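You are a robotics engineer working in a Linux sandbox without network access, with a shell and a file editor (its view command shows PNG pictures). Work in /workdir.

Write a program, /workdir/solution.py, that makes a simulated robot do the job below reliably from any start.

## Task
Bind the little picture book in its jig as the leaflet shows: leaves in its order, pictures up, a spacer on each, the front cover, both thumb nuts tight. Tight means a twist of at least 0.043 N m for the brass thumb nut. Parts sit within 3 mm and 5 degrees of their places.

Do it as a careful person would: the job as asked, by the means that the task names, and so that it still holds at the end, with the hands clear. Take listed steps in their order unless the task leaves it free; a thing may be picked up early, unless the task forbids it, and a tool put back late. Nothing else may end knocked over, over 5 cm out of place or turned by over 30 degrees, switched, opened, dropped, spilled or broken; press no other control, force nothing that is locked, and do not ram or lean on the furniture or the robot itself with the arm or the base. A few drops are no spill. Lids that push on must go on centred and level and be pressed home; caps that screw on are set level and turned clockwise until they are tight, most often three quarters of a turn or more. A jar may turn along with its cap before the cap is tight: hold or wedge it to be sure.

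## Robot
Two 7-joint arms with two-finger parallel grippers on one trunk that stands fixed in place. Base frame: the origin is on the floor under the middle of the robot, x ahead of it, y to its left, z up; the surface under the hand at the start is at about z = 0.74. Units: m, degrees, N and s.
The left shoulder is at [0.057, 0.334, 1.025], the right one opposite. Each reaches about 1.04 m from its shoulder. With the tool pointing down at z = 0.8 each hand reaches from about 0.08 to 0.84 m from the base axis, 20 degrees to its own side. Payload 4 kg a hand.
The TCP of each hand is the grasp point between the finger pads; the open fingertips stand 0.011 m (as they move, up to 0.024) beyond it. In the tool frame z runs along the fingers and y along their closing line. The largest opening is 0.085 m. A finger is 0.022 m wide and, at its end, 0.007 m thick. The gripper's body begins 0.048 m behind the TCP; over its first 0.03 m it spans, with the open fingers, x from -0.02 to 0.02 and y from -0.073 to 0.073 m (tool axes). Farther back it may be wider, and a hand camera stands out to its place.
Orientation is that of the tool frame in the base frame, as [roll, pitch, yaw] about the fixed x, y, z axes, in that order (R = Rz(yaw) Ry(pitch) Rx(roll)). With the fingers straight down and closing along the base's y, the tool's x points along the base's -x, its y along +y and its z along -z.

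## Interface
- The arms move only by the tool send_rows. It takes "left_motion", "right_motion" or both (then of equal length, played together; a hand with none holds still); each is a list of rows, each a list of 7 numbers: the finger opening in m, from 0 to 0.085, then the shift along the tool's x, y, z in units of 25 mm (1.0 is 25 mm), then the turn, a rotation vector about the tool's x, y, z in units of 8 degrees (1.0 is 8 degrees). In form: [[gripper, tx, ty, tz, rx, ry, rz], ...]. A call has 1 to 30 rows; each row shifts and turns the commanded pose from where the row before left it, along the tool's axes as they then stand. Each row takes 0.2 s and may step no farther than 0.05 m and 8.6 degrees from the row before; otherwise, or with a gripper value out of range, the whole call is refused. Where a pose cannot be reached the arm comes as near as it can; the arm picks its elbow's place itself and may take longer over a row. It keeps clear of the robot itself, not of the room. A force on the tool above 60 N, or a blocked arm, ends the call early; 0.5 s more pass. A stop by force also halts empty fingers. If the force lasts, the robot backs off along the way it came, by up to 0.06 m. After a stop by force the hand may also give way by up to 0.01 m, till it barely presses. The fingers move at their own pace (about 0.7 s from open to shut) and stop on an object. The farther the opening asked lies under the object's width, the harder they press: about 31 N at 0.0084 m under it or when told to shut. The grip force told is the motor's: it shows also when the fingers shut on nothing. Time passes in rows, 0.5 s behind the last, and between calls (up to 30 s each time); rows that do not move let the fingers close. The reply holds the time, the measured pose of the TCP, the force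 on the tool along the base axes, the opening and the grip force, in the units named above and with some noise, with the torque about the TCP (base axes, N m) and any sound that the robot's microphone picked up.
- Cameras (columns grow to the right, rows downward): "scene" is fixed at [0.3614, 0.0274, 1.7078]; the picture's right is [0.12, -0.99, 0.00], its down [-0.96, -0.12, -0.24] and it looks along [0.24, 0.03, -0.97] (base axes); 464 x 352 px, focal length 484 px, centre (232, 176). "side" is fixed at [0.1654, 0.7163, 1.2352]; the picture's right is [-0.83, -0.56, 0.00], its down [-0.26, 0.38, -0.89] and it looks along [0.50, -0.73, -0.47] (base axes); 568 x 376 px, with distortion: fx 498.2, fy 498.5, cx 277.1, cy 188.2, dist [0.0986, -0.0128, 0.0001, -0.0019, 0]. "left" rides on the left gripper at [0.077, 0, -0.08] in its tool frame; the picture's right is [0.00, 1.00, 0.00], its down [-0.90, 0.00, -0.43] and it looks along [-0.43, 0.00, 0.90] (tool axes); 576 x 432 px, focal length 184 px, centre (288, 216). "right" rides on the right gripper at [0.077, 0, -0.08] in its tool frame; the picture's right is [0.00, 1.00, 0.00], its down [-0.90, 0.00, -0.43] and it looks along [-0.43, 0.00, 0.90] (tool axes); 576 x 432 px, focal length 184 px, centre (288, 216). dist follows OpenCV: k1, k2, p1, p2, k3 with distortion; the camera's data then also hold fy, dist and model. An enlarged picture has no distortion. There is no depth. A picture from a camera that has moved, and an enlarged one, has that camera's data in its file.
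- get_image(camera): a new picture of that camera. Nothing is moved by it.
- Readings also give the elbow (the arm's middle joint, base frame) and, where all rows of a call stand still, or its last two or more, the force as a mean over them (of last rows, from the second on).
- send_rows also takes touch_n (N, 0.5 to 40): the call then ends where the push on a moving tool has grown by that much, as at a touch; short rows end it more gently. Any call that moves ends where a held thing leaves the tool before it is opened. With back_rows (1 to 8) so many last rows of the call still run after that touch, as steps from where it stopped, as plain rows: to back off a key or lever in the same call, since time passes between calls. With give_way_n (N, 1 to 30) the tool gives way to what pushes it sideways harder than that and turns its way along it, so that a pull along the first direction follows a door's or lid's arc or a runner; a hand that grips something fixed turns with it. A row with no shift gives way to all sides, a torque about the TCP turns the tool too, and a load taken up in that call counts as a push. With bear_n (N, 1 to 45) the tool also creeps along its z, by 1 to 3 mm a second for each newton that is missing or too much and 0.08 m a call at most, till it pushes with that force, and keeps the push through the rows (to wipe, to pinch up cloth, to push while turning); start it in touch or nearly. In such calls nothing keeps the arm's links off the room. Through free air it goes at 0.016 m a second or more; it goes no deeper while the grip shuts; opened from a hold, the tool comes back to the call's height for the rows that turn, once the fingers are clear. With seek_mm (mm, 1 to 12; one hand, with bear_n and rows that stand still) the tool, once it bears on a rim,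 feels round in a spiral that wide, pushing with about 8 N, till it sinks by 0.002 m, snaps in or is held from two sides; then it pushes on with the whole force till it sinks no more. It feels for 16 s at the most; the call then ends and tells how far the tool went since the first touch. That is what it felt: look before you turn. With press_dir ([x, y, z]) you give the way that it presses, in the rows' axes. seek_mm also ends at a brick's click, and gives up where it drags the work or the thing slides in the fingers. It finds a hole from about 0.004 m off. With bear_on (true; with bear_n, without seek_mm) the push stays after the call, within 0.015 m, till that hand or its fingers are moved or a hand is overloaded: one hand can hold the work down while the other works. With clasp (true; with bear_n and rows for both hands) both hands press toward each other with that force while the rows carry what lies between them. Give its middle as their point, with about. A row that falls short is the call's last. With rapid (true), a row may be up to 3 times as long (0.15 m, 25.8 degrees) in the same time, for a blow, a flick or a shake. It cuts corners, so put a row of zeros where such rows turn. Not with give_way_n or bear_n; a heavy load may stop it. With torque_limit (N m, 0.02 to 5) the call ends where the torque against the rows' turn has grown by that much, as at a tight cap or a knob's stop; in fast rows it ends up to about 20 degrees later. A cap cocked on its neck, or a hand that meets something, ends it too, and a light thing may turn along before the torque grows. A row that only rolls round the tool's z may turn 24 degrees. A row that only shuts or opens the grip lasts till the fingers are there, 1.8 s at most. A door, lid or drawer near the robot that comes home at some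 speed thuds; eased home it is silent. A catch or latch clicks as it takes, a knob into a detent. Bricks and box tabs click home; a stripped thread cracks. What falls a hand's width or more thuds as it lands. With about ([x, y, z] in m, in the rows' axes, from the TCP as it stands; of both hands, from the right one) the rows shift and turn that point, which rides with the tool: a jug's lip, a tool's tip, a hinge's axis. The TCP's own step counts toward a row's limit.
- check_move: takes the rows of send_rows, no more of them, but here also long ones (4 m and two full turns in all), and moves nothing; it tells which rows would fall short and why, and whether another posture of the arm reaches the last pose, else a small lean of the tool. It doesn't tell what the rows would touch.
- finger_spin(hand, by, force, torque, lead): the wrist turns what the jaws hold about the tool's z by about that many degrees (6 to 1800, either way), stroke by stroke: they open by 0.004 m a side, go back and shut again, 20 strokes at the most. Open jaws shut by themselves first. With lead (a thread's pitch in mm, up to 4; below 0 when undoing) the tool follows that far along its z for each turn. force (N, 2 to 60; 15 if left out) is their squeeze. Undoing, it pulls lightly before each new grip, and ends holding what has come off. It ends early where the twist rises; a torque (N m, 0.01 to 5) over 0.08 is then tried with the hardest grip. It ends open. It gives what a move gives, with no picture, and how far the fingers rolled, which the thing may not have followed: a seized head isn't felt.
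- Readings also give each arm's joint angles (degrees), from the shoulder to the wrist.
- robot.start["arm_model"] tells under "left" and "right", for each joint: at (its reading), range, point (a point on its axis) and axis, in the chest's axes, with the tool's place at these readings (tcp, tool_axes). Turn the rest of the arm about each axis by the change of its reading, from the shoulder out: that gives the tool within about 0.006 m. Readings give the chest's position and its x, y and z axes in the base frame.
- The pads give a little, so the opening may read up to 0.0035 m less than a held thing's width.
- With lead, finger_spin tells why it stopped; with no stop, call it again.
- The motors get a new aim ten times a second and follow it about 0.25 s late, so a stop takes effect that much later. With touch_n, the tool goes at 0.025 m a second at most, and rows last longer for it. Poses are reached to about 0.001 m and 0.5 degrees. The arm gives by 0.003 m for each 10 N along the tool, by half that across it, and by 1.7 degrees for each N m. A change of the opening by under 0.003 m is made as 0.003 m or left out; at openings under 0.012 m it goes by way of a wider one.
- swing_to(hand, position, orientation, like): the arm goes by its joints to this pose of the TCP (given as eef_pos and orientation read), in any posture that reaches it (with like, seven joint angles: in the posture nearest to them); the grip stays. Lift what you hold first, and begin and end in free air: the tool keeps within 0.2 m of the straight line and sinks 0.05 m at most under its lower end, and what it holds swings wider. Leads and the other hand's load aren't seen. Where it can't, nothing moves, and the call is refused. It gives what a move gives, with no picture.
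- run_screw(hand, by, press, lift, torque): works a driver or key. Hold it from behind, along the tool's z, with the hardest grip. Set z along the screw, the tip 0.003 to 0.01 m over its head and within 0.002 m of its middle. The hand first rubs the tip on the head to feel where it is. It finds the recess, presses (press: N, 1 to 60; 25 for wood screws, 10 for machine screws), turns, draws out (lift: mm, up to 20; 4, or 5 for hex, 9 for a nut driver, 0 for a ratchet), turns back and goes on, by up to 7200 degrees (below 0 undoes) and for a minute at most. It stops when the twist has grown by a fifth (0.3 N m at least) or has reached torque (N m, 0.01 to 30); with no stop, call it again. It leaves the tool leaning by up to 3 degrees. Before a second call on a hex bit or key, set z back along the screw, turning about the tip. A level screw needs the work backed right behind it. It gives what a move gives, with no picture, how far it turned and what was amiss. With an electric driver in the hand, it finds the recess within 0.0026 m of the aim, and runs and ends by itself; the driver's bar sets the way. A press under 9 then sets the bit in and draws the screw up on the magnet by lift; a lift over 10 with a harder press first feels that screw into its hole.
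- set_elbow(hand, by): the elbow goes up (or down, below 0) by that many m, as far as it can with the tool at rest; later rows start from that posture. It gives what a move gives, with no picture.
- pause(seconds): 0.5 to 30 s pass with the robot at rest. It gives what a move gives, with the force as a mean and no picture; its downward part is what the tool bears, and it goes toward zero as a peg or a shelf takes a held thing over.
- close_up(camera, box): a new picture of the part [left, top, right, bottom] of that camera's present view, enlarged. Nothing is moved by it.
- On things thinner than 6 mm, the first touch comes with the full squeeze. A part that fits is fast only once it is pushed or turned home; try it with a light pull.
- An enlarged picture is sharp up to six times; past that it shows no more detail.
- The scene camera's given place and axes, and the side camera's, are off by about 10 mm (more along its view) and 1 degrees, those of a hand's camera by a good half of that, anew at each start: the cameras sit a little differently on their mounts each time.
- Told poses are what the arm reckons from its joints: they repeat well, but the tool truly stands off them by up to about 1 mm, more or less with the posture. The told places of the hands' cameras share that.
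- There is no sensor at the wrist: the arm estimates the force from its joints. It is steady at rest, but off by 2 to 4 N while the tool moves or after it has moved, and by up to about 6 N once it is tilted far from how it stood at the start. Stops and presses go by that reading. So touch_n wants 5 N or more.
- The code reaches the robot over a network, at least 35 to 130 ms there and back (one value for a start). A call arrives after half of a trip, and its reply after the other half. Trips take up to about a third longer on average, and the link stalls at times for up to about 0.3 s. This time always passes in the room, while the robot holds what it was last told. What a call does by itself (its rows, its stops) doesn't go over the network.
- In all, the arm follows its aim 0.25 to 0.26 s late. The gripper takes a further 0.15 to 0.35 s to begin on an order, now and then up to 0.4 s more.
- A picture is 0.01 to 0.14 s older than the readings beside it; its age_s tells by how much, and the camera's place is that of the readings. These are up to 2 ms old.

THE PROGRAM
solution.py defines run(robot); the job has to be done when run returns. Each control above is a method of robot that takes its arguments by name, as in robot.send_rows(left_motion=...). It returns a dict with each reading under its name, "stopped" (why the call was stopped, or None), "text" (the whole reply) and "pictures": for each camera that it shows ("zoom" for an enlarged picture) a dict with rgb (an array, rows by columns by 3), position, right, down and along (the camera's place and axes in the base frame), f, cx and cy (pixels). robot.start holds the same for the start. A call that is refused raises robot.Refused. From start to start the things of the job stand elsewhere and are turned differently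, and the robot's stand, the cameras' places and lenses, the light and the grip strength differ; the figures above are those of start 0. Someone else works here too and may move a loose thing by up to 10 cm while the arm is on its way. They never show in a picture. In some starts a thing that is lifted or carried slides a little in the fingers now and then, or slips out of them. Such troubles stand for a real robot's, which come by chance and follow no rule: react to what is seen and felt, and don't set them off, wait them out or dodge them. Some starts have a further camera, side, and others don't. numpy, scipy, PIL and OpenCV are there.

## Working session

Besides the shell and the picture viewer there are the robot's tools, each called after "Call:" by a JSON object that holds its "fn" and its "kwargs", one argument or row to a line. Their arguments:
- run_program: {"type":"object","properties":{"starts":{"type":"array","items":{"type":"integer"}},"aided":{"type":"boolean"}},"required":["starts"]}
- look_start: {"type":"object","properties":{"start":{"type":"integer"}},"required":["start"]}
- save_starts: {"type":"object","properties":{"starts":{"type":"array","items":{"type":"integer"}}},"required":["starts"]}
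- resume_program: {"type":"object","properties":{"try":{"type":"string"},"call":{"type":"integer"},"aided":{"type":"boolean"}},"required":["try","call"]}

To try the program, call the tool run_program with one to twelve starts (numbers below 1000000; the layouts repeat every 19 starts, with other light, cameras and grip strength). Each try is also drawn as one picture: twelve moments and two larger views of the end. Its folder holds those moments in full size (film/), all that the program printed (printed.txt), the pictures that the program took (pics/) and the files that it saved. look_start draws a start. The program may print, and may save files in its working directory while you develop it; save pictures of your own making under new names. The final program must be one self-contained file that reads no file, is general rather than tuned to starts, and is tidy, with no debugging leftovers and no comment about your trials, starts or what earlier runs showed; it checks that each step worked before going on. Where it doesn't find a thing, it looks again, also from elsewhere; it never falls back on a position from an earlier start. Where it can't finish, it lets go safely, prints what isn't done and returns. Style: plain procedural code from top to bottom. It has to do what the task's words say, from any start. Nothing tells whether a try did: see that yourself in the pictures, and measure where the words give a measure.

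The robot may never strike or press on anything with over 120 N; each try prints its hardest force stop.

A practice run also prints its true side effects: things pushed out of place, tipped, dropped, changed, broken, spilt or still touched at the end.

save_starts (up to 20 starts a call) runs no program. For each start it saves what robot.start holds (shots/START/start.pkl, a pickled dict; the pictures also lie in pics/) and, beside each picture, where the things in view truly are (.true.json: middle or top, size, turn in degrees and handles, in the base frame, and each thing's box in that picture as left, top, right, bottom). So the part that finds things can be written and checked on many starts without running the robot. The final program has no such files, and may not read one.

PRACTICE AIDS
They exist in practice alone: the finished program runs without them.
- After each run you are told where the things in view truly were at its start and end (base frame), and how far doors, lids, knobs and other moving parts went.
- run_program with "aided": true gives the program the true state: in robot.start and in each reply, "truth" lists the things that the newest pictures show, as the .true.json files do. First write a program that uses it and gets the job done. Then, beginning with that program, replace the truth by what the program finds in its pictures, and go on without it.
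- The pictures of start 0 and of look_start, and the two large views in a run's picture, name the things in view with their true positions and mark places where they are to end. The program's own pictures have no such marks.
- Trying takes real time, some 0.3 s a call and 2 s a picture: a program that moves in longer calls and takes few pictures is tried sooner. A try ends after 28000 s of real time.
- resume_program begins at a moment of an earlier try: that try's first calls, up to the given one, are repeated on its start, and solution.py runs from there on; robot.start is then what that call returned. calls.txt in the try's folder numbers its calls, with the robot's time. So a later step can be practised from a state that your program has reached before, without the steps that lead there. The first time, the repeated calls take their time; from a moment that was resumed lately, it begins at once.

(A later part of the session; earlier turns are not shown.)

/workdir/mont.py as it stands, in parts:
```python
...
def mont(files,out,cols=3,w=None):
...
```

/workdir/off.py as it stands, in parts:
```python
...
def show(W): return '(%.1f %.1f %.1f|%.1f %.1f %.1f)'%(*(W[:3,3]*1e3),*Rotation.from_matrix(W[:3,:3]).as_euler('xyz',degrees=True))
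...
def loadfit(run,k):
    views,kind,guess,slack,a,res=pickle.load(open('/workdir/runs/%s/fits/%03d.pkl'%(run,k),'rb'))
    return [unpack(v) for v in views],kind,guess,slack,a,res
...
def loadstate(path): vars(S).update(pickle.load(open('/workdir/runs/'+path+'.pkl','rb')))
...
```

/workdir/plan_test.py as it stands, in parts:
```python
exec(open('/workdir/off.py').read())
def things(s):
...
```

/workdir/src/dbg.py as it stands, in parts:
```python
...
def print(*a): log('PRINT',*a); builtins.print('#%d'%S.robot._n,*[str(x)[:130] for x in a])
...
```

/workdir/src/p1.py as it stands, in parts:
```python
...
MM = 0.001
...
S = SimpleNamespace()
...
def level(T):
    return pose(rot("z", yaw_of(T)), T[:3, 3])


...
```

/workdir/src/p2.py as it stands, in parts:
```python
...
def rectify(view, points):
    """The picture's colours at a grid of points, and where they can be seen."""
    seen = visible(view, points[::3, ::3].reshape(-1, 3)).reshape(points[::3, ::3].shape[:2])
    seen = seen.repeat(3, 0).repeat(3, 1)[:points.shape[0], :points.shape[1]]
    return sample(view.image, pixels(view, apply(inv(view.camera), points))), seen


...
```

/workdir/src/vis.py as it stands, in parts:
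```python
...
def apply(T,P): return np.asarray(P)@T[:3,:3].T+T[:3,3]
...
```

```bash
cd /workdir && for x in "019_start13 295" "021_start10 120" "021_start10 157" "022_start15 119" "022_start21 127" "033_start20 253" "033_start20 312"; do set -- $x; echo "== $x"; grep -B7 -A0 "#$2 PRINT" runs/$1/log.txt | cut -c1-210; grep -A400 "#$2 PRINT" runs/$1/log.txt | grep -E "examine" | head -3 | tail -1 | cut -c1-150; done; grep -n -B8 "stopped in row" runs/034_start*/log.txt | grep -E "PRINT" | cut -c1-220
```

```text
== 019_start13 295
 314.5 #289   mv l 3 (525.3 264.2 784.7|179.7 0.2 -1.2) err [-0.12 -0.07 -0.5 ] F [-3.0, 0.5, 1.3] w 0.0636 0.1  
 316.1 #290   mv l 5 (525.5 263.8 771.2|179.7 0.2 -1.2) err [ 0.02 -0.5  -0.44] F [-1.3, 3.1, 0.9] w 0.0636 0.1 {'touch_n': 6} 
 318.2 #291   mv l 2 (525.4 263.8 771.3|179.7 0.2 -1.2) err [-0.08 -0.45 -0.3 ] F [-1.4, 3.2, 1.1] w 0.0559 19.9  
 319.4 #292   mv l 3 (525.6 264.2 791.7|179.7 0.2 -1.2) err [ 0.13 -0.    0.13] F [-2.2, 1.5, -1.6] w 0.0559 19.9  
 319.4 #293 fit150 in_hand yellow q 0.98 n 298 (502.1 263.9 774.0|0.2 -0.2 179.6) d (-0.5 0.8 -0.2|0.0 -0.0 0.9)
 320.7 #294   mv l 2 (524.6 264.2 825.9|179.7 0.2 -1.2) err [-0.88 -0.    0.17] F [-0.7, 0.5, -0.6] w 0.0559 19.9  
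 321.9 #295   mv l 12 (545.8 217.7 825.1|179.6 0.2 -22.1) err [-64.94 155.19  -0.57] F [-1.8, 1.2, 1.3] w 0.0523 0.1  stopped in row 3 (left hand): the held thing left the tool; the commanded pose is now the 
 321.9 #295 PRINT Setback: the left hand was stopped: stopped in row 3 (left hand): the held thing left the tool; the commanded pose is now the measured one
 333.5 #309 fit159 examine yellow q 0.73 n 727 (504.7 254.1 754.4|-0.2 -0.3 173.9) d (0.1 -0.1 0.4|0.2 -0.1 -0.0)
== 021_start10 120
 115.7 #114   mv l 1 (673.1 72.6 793.9|-179.8 -20.2 4.9) err [ 0.44 -0.13  0.05] F [-0.3, -1.2, 1.1] w 0.0632 0.0  
 116.8 #115   mv l 3 (672.4 73.1 784.9|-179.8 -20.1 4.9) err [-0.26  0.37 -0.95] F [-0.5, -1.7, 0.5] w 0.0632 0.1  
 118.4 #116   mv l 5 (672.9 72.2 771.8|-179.8 -20.1 4.9) err [-0.07 -0.25 -0.9 ] F [-0.4, -1.2, 1.7] w 0.0632 0.1 {'touch_n': 6} 
 119.7 #117   mv l 2 (672.9 72.1 771.8|-179.8 -20.1 4.9) err [-0.06 -0.33 -0.81] F [-0.6, -1.1, 1.9] w 0.056 17.2  
 120.9 #118   mv l 3 (673.0 72.5 792.3|-179.8 -20.1 4.9) err [ 0.04  0.11 -0.23] F [-0.7, -1.1, 0.4] w 0.056 17.2  
 120.9 #119 fit078 in_hand blue q 0.97 n 297 (653.8 70.5 773.6|-0.0 0.4 -174.4) d (-0.7 0.4 -0.4|-0.0 0.1 0.6)
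 122.2 #120   mv l 2 (672.9 72.6 827.8|-179.8 -20.2 5.0) err [-0.06  0.2  -0.23] F [-0.7, -0.7, 0.4] w 0.052 0.0  stopped in row 2 (left hand): the held thing left the tool; the commanded pose is now the 
 122.2 #120 PRINT Setback: the left hand was stopped: stopped in row 2 (left hand): the held thing left the tool; the commanded pose is now the measured one
 154.3 #146 fit087 examine blue q 0.98 n 986 (650.5 71.2 753.4|0.3 0.2 -175.2) d (-0.1 -0.0 0.1|0.4 0.0 -0.0)
== 021_start10 157
 159.2 #151   mv l 3 (670.9 73.3 784.7|-179.9 -20.1 4.8) err [ 0.23  0.37 -0.96] F [-0.3, -0.9, 0.7] w 0.0632 0.0  
 160.8 #152   mv l 5 (671.0 72.6 772.1|-179.9 -20.2 4.8) err [ 0.46 -0.01 -0.42] F [0.1, -1.2, 1.1] w 0.0632 0.1 {'touch_n': 6} 
 162.3 #153   mv l 2 (670.9 72.3 772.5|-179.9 -20.2 4.8) err [ 0.31 -0.3   0.03] F [0.2, -1.1, 0.8] w 0.056 17.4  
 163.5 #154   mv l 3 (670.5 72.4 793.0|180.0 -20.2 4.8) err [-0.12 -0.17  0.52] F [-0.2, -1.1, -0.1] w 0.056 16.4  
 163.5 #155 fit089 in_hand blue q 0.97 n 298 (650.7 70.4 773.5|-0.1 0.4 -174.6) d (-0.4 0.3 -0.2|-0.3 0.2 0.5)
 164.8 #156   mv l 2 (670.3 72.8 828.6|-179.9 -20.1 4.8) err [-0.31  0.24  0.61] F [-1.0, -0.6, -0.6] w 0.056 17.2  
 166.9 #157   mv l 12 (697.8 0.5 828.6|-179.8 -19.7 -61.1) err [-11.27  33.15   0.58] F [-0.4, -0.6, 0.0] w 0.052 0.1  stopped in row 9 (left hand): the held thing left the tool; the commanded pose is now the 
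 166.9 #157 PRINT Setback: the left hand was stopped: stopped in row 9 (left hand): the held thing left the tool; the commanded pose is now the measured one
 207.7 #201 fit117 examine blue q 0.91 n 893 (673.7 32.4 754.0|7.9 26.8 149.4) d (-0.1 -0.0 0.0|0.3 0.0 0.0)
== 022_start15 119
 116.0 #113   mv l 1 (650.9 89.2 794.4|-179.9 -30.4 -11.4) err [ 0.64 -0.96  0.36] F [-1.3, -2.6, -0.3] w 0.0631 0.1  
 117.1 #114   mv l 3 (650.7 89.9 786.0|-179.9 -30.3 -11.4) err [ 0.44 -0.26 -0.04] F [-1.8, -2.8, -0.1] w 0.0631 0.0  
 118.7 #115   mv l 5 (650.2 89.7 772.1|-179.9 -30.3 -11.4) err [ 0.23 -0.7   0.03] F [-1.3, -2.6, 0.3] w 0.0631 0.1 {'touch_n': 6} 
 120.0 #116   mv l 2 (650.1 89.6 772.0|-179.9 -30.3 -11.4) err [ 0.11 -0.73 -0.07] F [-1.1, -2.5, 0.2] w 0.0559 18.3  
 121.2 #117   mv l 3 (650.3 89.4 792.4|-179.9 -30.4 -11.4) err [ 0.3  -0.85  0.33] F [-1.0, -3.3, -0.3] w 0.0559 17.7  
 121.2 #118 fit079 in_hand blue q 1.00 n 263 (631.6 93.0 775.1|-0.2 0.1 168.9) d (-0.5 0.2 0.8|-0.1 -0.3 0.4)
 122.4 #119   mv l 2 (650.1 89.7 827.4|-179.9 -30.4 -11.5) err [ 0.07 -0.47 -0.58] F [-1.8, -2.7, -0.7] w 0.052 0.0  stopped in row 2 (left hand): the held thing left the tool; the commanded pose is now the 
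 122.4 #119 PRINT Setback: the left hand was stopped: stopped in row 2 (left hand): the held thing left the tool; the commanded pose is now the measured one
 153.9 #145 fit088 examine blue q 0.95 n 973 (631.6 92.2 754.4|-0.3 0.2 171.6) d (-0.1 0.0 -0.1|0.4 -0.2 -0.0)
== 022_start21 127
 121.8 #121   mv l 2 (626.3 121.0 826.1|179.8 -1.8 -162.3) err [0.1  0.46 0.07] F [0.7, -1.1, -1.0] w 0.056 19.1  
 124.3 #122   mv l 10 (660.9 -32.2 826.1|-179.3 -1.9 -89.1) err [ 0.4   0.18 -0.06] F [0.9, 0.4, -0.7] w 0.056 18.8  
 125.0 #123   mv l 1 (660.6 -31.9 816.4|-179.3 -2.0 -89.3) err [0.1  0.48 0.14] F [-0.3, 0.0, 0.0] w 0.056 19.1  
 125.0 #124 fit079 in_hand blue q 1.00 n 175 (661.3 -56.1 799.7|0.0 -0.0 -89.5) d (0.0 -0.0 0.1|-0.2 -0.1 -0.0) jig: (-0.6 0.3 38.8|0.0 -0.0 -0.2)
 125.0 #125 fit080 measure_jig jig q 0.99 n 94 (659.8 -56.7 761.4|-0.0 -0.0 -90.0) d (-0.1 -1.3 0.5|-0.0 -0.0 -0.7)
 126.0 #126   mv l 1 (660.0 -32.3 817.1|-179.3 -2.0 -89.8) err [0.51 0.04 0.33] F [-0.6, 0.0, 0.3] w 0.056 0.1  
 126.6 #127   mv l 3 (660.4 -32.3 813.9|-179.3 -2.0 -89.8) err [0.91 0.04 3.63] F [-0.7, -0.4, 0.2] w 0.0517 0.0  stopped in row 2 (left hand): the held thing left the tool; the commanded pose is now the 
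 126.6 #127 PRINT Setback: the left hand was stopped: stopped in row 2 (left hand): the held thing left the tool; the commanded pose is now the measured one
 150.3 #151 fit087 examine blue q 0.84 n 775 (660.5 -53.1 765.0|-0.4 16.5 -89.8) d (0.1 -0.1 0.0|-0.2 -0.0 -0.0) jig: (-3.2 0.2 3.3|-0.4 16.5 -0.1)
== 033_start20 253
 277.6 #247   mv l 3 (551.6 311.2 783.9|179.9 -0.4 7.5) err [-0.11  0.34 -0.72] F [1.9, 0.1, 1.9] w 0.0636 0.0  
 279.2 #248   mv l 5 (551.9 311.0 771.2|179.9 -0.4 7.5) err [ 0.03  0.45 -0.07] F [1.6, -0.7, 2.3] w 0.0636 0.0 {'touch_n': 6} 
 280.9 #249   mv l 2 (551.9 311.0 771.3|179.9 -0.4 7.5) err [0.03 0.4  0.04] F [1.6, -0.7, 2.5] w 0.0559 18.4  
 282.1 #250   mv l 3 (551.8 310.7 791.6|179.9 -0.4 7.6) err [-0.07  0.06  0.33] F [1.9, -0.1, -0.7] w 0.0559 17.9  
 282.1 #251 fit113 in_hand yellow q 0.98 n 299 (527.8 306.8 773.8|0.4 0.2 -172.1) d (0.5 0.2 0.8|0.3 -0.1 0.1)
 283.2 #252   mv l 2 (552.1 310.3 825.8|179.9 -0.4 7.6) err [ 0.23 -0.34  0.09] F [0.7, -1.8, -2.3] w 0.0559 18.4  
 284.5 #253   mv l 13 (566.0 260.1 824.9|-179.9 -0.2 -17.2) err [-44.   148.35  -0.85] F [-0.8, -1.4, 1.4] w 0.0514 0.0  stopped in row 4 (left hand): the held thing left the tool; the commanded pose is now the
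 284.5 #253 PRINT Setback: the left hand was stopped: stopped in row 4 (left hand): the held thing left the tool; the commanded pose is now the measured one
 299.6 #273 fit122 examine yellow q 0.98 n 994 (535.1 286.5 752.9|-10.3 -1.1 180.0) d (-0.1 -0.1 0.2|0.0 -0.1 -0.0)
== 033_start20 312
 329.0 #306   mv l 1 (582.2 280.7 789.3|-169.9 1.4 0.1) err [-0.07 -0.04 -0.88] F [-0.3, -2.3, 2.6] w 0.0633 0.1  
 330.2 #307   mv l 3 (582.9 280.6 781.7|-169.9 1.4 0.1) err [ 0.63 -0.14 -0.48] F [-0.8, -3.1, 2.6] w 0.0633 0.0  
 331.9 #308   mv l 5 (582.0 282.6 769.8|-170.0 1.3 0.0) err [ 0.56 -0.71  0.96] F [-0.4, 0.8, 4.9] w 0.0636 0.1 {'touch_n': 6} 
 333.5 #309   mv l 2 (582.7 281.7 771.0|-170.2 1.1 -0.1) err [ 1.2  -1.54  2.07] F [0.9, -0.6, 5.3] w 0.0559 17.9  
 334.7 #310   mv l 3 (581.9 283.1 789.1|-170.3 1.1 0.0) err [ 0.28  0.01 -0.04] F [0.6, 0.8, -2.2] w 0.0559 17.6  
 334.7 #311 fit134 in_hand yellow q 0.99 n 289 (535.7 285.8 769.9|-9.7 -1.0 -179.5) d (-1.0 0.4 0.6|0.2 -0.1 0.3)
 336.1 #312   mv l 2 (582.0 283.0 827.8|-170.1 1.2 0.0) err [ 0.36 -0.09 -0.29] F [2.8, 0.2, -0.7] w 0.0514 0.0  stopped in row 2 (left hand): the held thing left the tool; the commanded pose is now the 
 336.1 #312 PRINT Setback: the left hand was stopped: stopped in row 2 (left hand): the held thing left the tool; the commanded pose is now the measured one
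 351.7 #332 fit143 examine yellow q 0.97 n 991 (536.4 288.3 752.6|-10.6 -1.1 179.9) d (0.0 -0.1 0.1|0.0 -0.0 -0.0)
runs/034_start27/log.txt:200: 185.4 #167 PRINT Setback: the left hand was stopped: stopped in row 11 (left hand): the held thing left the tool; the commanded pose is now the measured one
runs/034_start28/log.txt:420: 430.7 #361 PRINT Setback: the left hand was stopped: stopped in row 1 (left hand): the held thing left the tool; the commanded pose is now the measured one
runs/034_start32/log.txt:565: 443.8 #460 PRINT Setback: the right hand was stopped: stopped in row 10 (right hand): the held thing left the tool; the commanded pose is now the measured one
runs/034_start35/log.txt:151: 133.0 #123 PRINT Setback: the left hand was stopped: stopped in row 3 (left hand): the held thing left the tool; the commanded pose is now the measured one
runs/034_start35/log.txt:713: 696.7 #608 PRINT Setback: the right hand was stopped: stopped in row 2 (right hand): the held thing left the tool; the commanded pose is now the measured one
runs/034_start35/log.txt:1628:1506.2 #1394 PRINT Setback: the right hand was stopped: stopped in row 2 (right hand): the held thing left the tool; the commanded pose is now the measured one
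```

```bash
cd /workdir && cat off.py; cat mont.py; ls runs/034_start32/fits | grep -E "wide" | tail; python3 mont.py /tmp/m.png 3 runs/034_start32/fits/{437,438,439,470,471,472}.jpg runs/034_start28/fits/{357,358,359}.jpg
```

```text
# offline helpers: load the program's sources and replay saved views
import pickle, json, glob, sys, os
import numpy as np, cv2
from types import SimpleNamespace
exec(''.join(open('/workdir/src/%s.py'%n).read() for n in ('p1','p2','p3')))
np.set_printoptions(precision=2,suppress=True,linewidth=200)
def show(W): return '(%.1f %.1f %.1f|%.1f %.1f %.1f)'%(*(W[:3,3]*1e3),*Rotation.from_matrix(W[:3,:3]).as_euler('xyz',degrees=True))
def unpack(v):
    v=dict(v); rgb=cv2.imdecode(v.pop('png'),1); view=SimpleNamespace(**v); view.raw=rgb
    view.image=cv2.GaussianBlur((rgb*view.gain).astype(np.float32),(0,0),0.7); return view
def loadfit(run,k):
    views,kind,guess,slack,a,res=pickle.load(open('/workdir/runs/%s/fits/%03d.pkl'%(run,k),'rb'))
    return [unpack(v) for v in views],kind,guess,slack,a,res
def loadwide(run,n): return unpack(pickle.load(open('/workdir/runs/%s/fits/wide%03d.pkl'%(run,n),'rb')))
def loadstate(path): vars(S).update(pickle.load(open('/workdir/runs/'+path+'.pkl','rb')))
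def draw(view,kind,T,txt=''):
    im=np.clip(view.image,0,255).astype(np.uint8)[:,:,::-1].copy()
    m=find_edges(view,T,kind,.6*MM)
    if len(m):
        e=misfit(view,T,m); uv=pixels(view,apply(inv(view.camera)@T,m[:,:3]))
        for (u,v),x,g,sc in zip(uv,e,m[:,6],m[:,7]): cv2.circle(im,(int(u*16),int(v*16)),14,(0,255,0) if g and abs(x)<max(.4*MM,1/sc) else (0,0,255),-1,cv2.LINE_AA,4)
    cv2.putText(im,txt,(4,425),0,.45,(0,255,255),1); return im
import sys,cv2,numpy as np
def mont(files,out,cols=3,w=None):
    ims=[cv2.imread(f) if isinstance(f,str) else f for f in files]
    W=max(i.shape[1] for i in ims);H=max(i.shape[0] for i in ims)
    rows=(len(ims)+cols-1)//cols
    g=np.zeros((rows*H,cols*W,3),np.uint8)
    for k,i in enumerate(ims):
        r,c=divmod(k,cols); g[r*H:r*H+i.shape[0],c*W:c*W+i.shape[1]]=i
        if isinstance(files[k],str): cv2.putText(g,files[k].split('/')[-1][:-4],(c*W+4,r*H+14),0,.5,(0,255,255),1)
    if w: g=cv2.resize(g,(w,int(g.shape[0]*w/g.shape[1])),interpolation=cv2.INTER_AREA)
    cv2.imwrite(out,g)
if __name__=='__main__':
    mont(sys.argv[3:],sys.argv[1],int(sys.argv[2]))
wide552.pkl
wide590.pkl
wide628.pkl
wide684.pkl
wide738.pkl
wide795.pkl
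wide817.pkl
wide890.pkl
wide945.pkl
wide975.pkl
```

View /tmp/m.png

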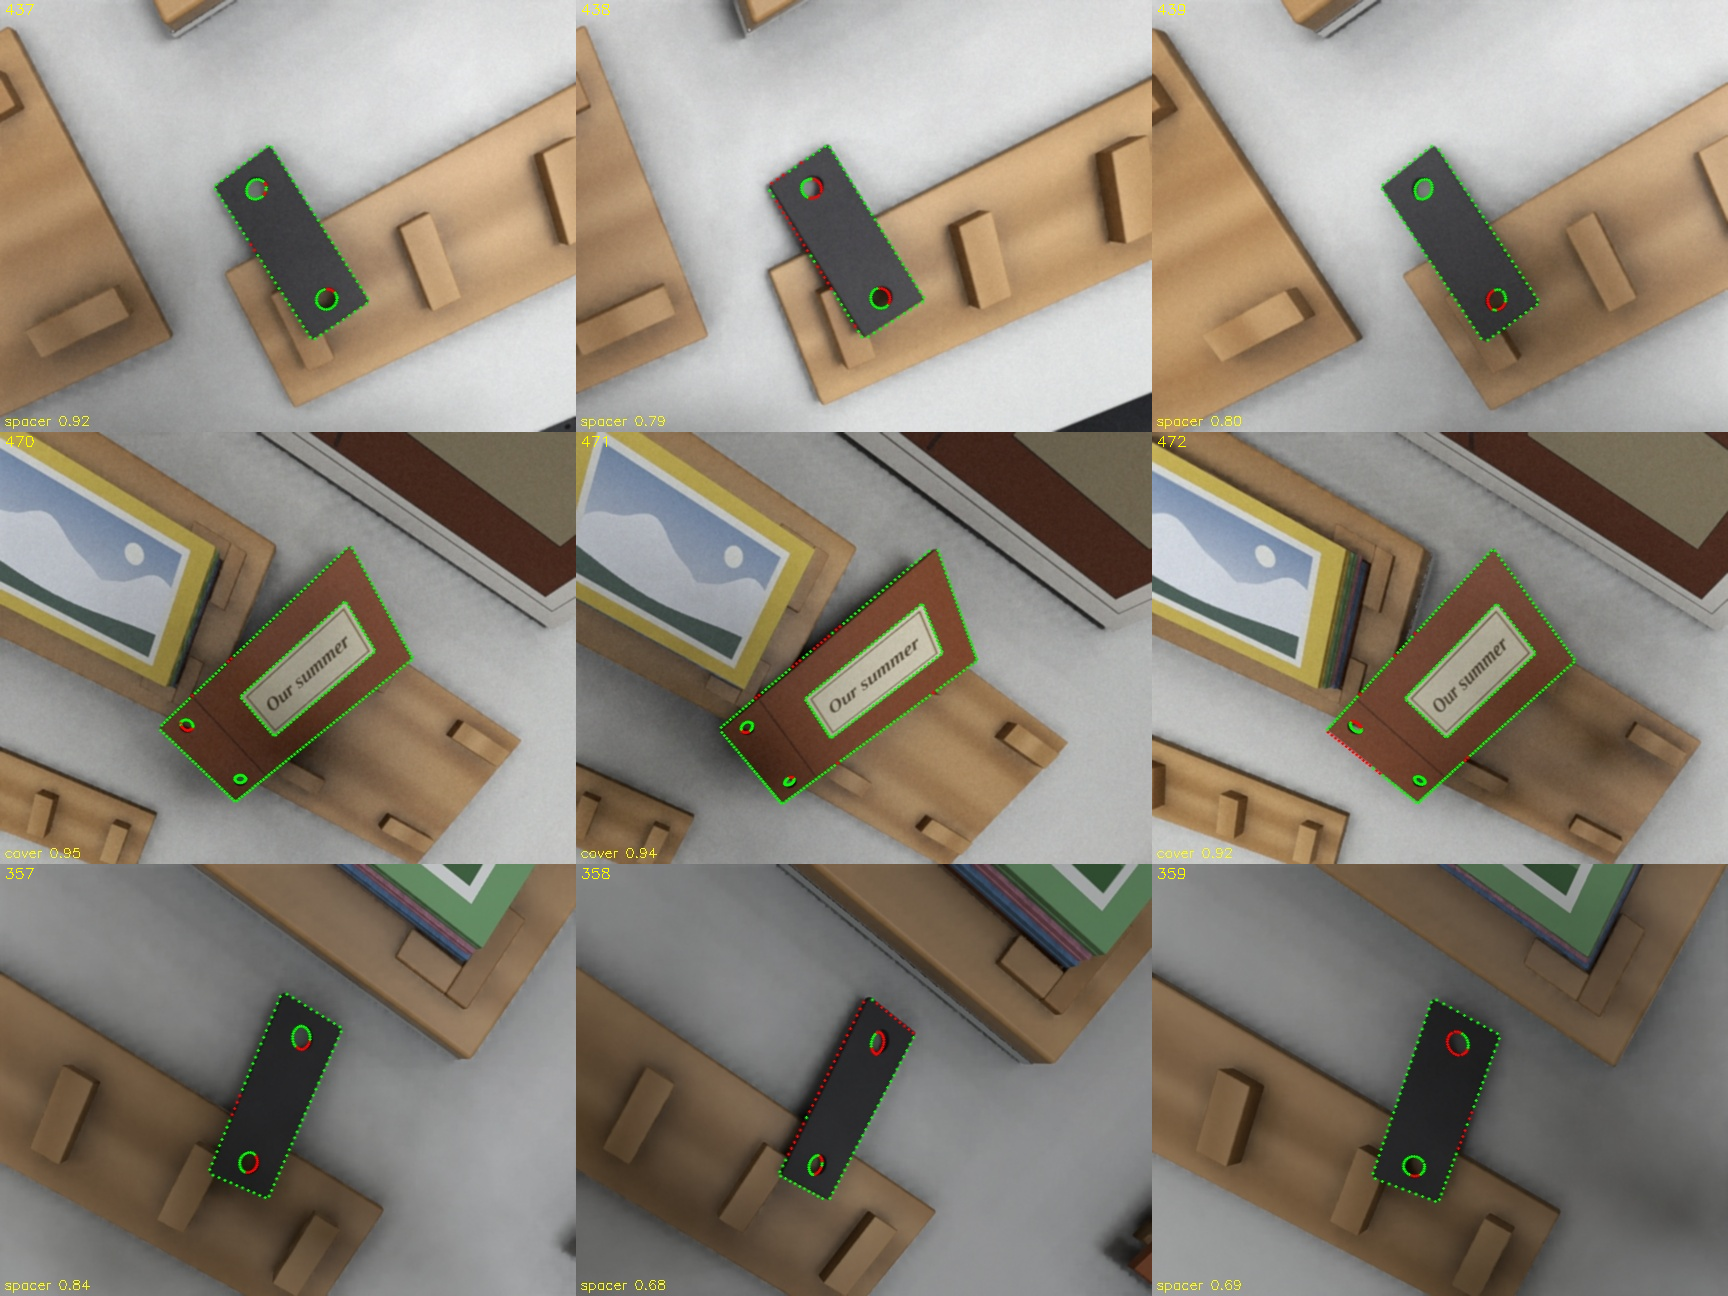

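```bash
cd /workdir && cat > /tmp/r.py <<'E'
exec(open('/workdir/off.py').read())
from mont import mont
loadstate('034_start32/s0')
for k,v in S.known.items(): print(k,[show(T) for T in v])
print(show(S.jig))
def rect(view,T,z,xs,ys):
    P=apply(level(T),np.stack(np.meshgrid(xs,ys,[0],indexing='ij'),-1)[:,:,0]*MM); P[...,2]=z
    c,_=rectify(view,P); im=np.clip(c,0,255).astype(np.uint8)[:,:,::-1].copy()
    for x in range(-200,200,10):
        i=int(round((x-xs[0])/(xs[1]-xs[0])))
        for y in range(-200,200,10):
            j=int(round((y-ys[0])/(ys[1]-ys[0])))
            cv2.circle(im,(j,i),3 if x==0 and y==0 else 1,(0,0,255) if x%50==0 and y%50==0 else (255,0,0),-1)
    cv2.putText(im,'z %.3f'%z,(4,14),0,.5,(0,0,255),1)
    return im
v=loadfit('034_start32',439)[0]; ims=[]
T=sorted(S.known['spacer'],key=lambda T:-T[1,3])[1]
for z in (.754,.746):
    for view in v: ims.append(rect(view,T,z,np.arange(-70,50,.25),np.arange(-60,60,.25)))
v=loadfit('034_start32',472)[0]; T=S.known['pink'][0]
for z,view in ((.754,v[0]),(.746,v[1]),(.746,v[2])): ims.append(rect(view,T,z,np.arange(-105,15,.25),np.arange(-60,60,.25)))
mont(ims,'/tmp/m.png',3)
E
PYTHONPATH=/workdir python3 /tmp/r.py
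```

```text
Traceback (most recent call last):
  File "/tmp/r.py", line 1, in <module>
    exec(open('/workdir/off.py').read())
    ~~~~^^^^^^^^^^^^^^^^^^^^^^^^^^^^^^^^
  File "<string>", line 3, in <module>
ModuleNotFoundError: No module named 'cv2'
```

View /tmp/m.png

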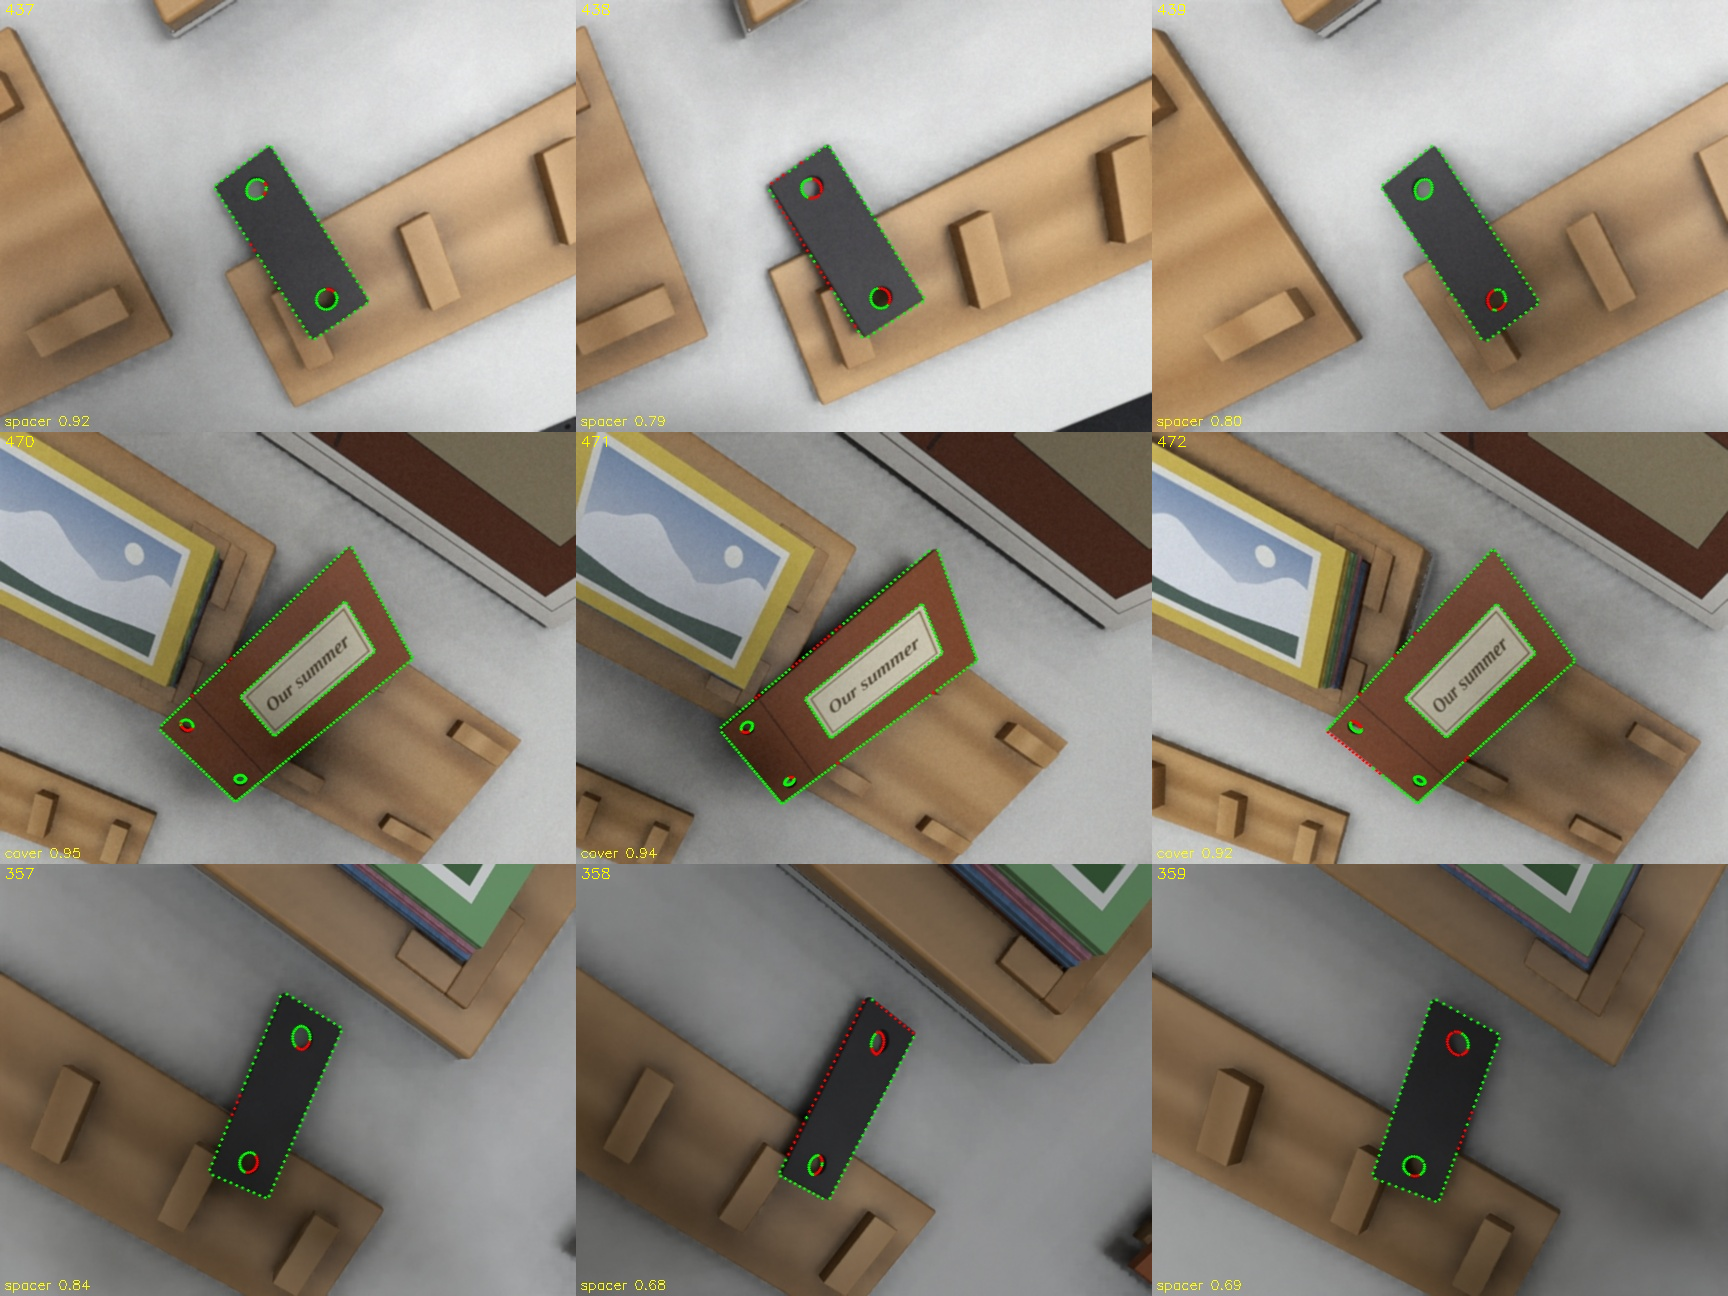

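```bash
cd /workdir && echo $PYTHONPATH; sed -i '2i sys.path.insert(0,"/workdir")' /tmp/r.py && python3 /tmp/r.py
```

```text
blue ['(498.1 186.5 753.0|0.3 0.2 178.0)']
pink ['(545.4 -175.5 752.9|-0.1 0.4 177.6)']
green ['(503.6 346.7 752.6|0.2 0.3 178.0)']
yellow ['(500.9 266.7 752.7|0.3 0.2 178.0)']
cover ['(548.7 -94.9 754.2|-0.1 -0.2 177.5)']
spacer ['(480.0 -15.1 753.8|0.0 0.1 90.6)', '(479.5 29.2 752.9|0.1 0.2 90.7)', '(479.0 73.3 752.8|0.0 0.3 90.7)', '(478.5 117.5 752.5|0.0 0.4 90.7)']
nut ['(435.0 -101.9 737.7|0.0 -0.0 -0.0)']
(609.3 87.0 761.3|0.0 0.0 90.1)
```

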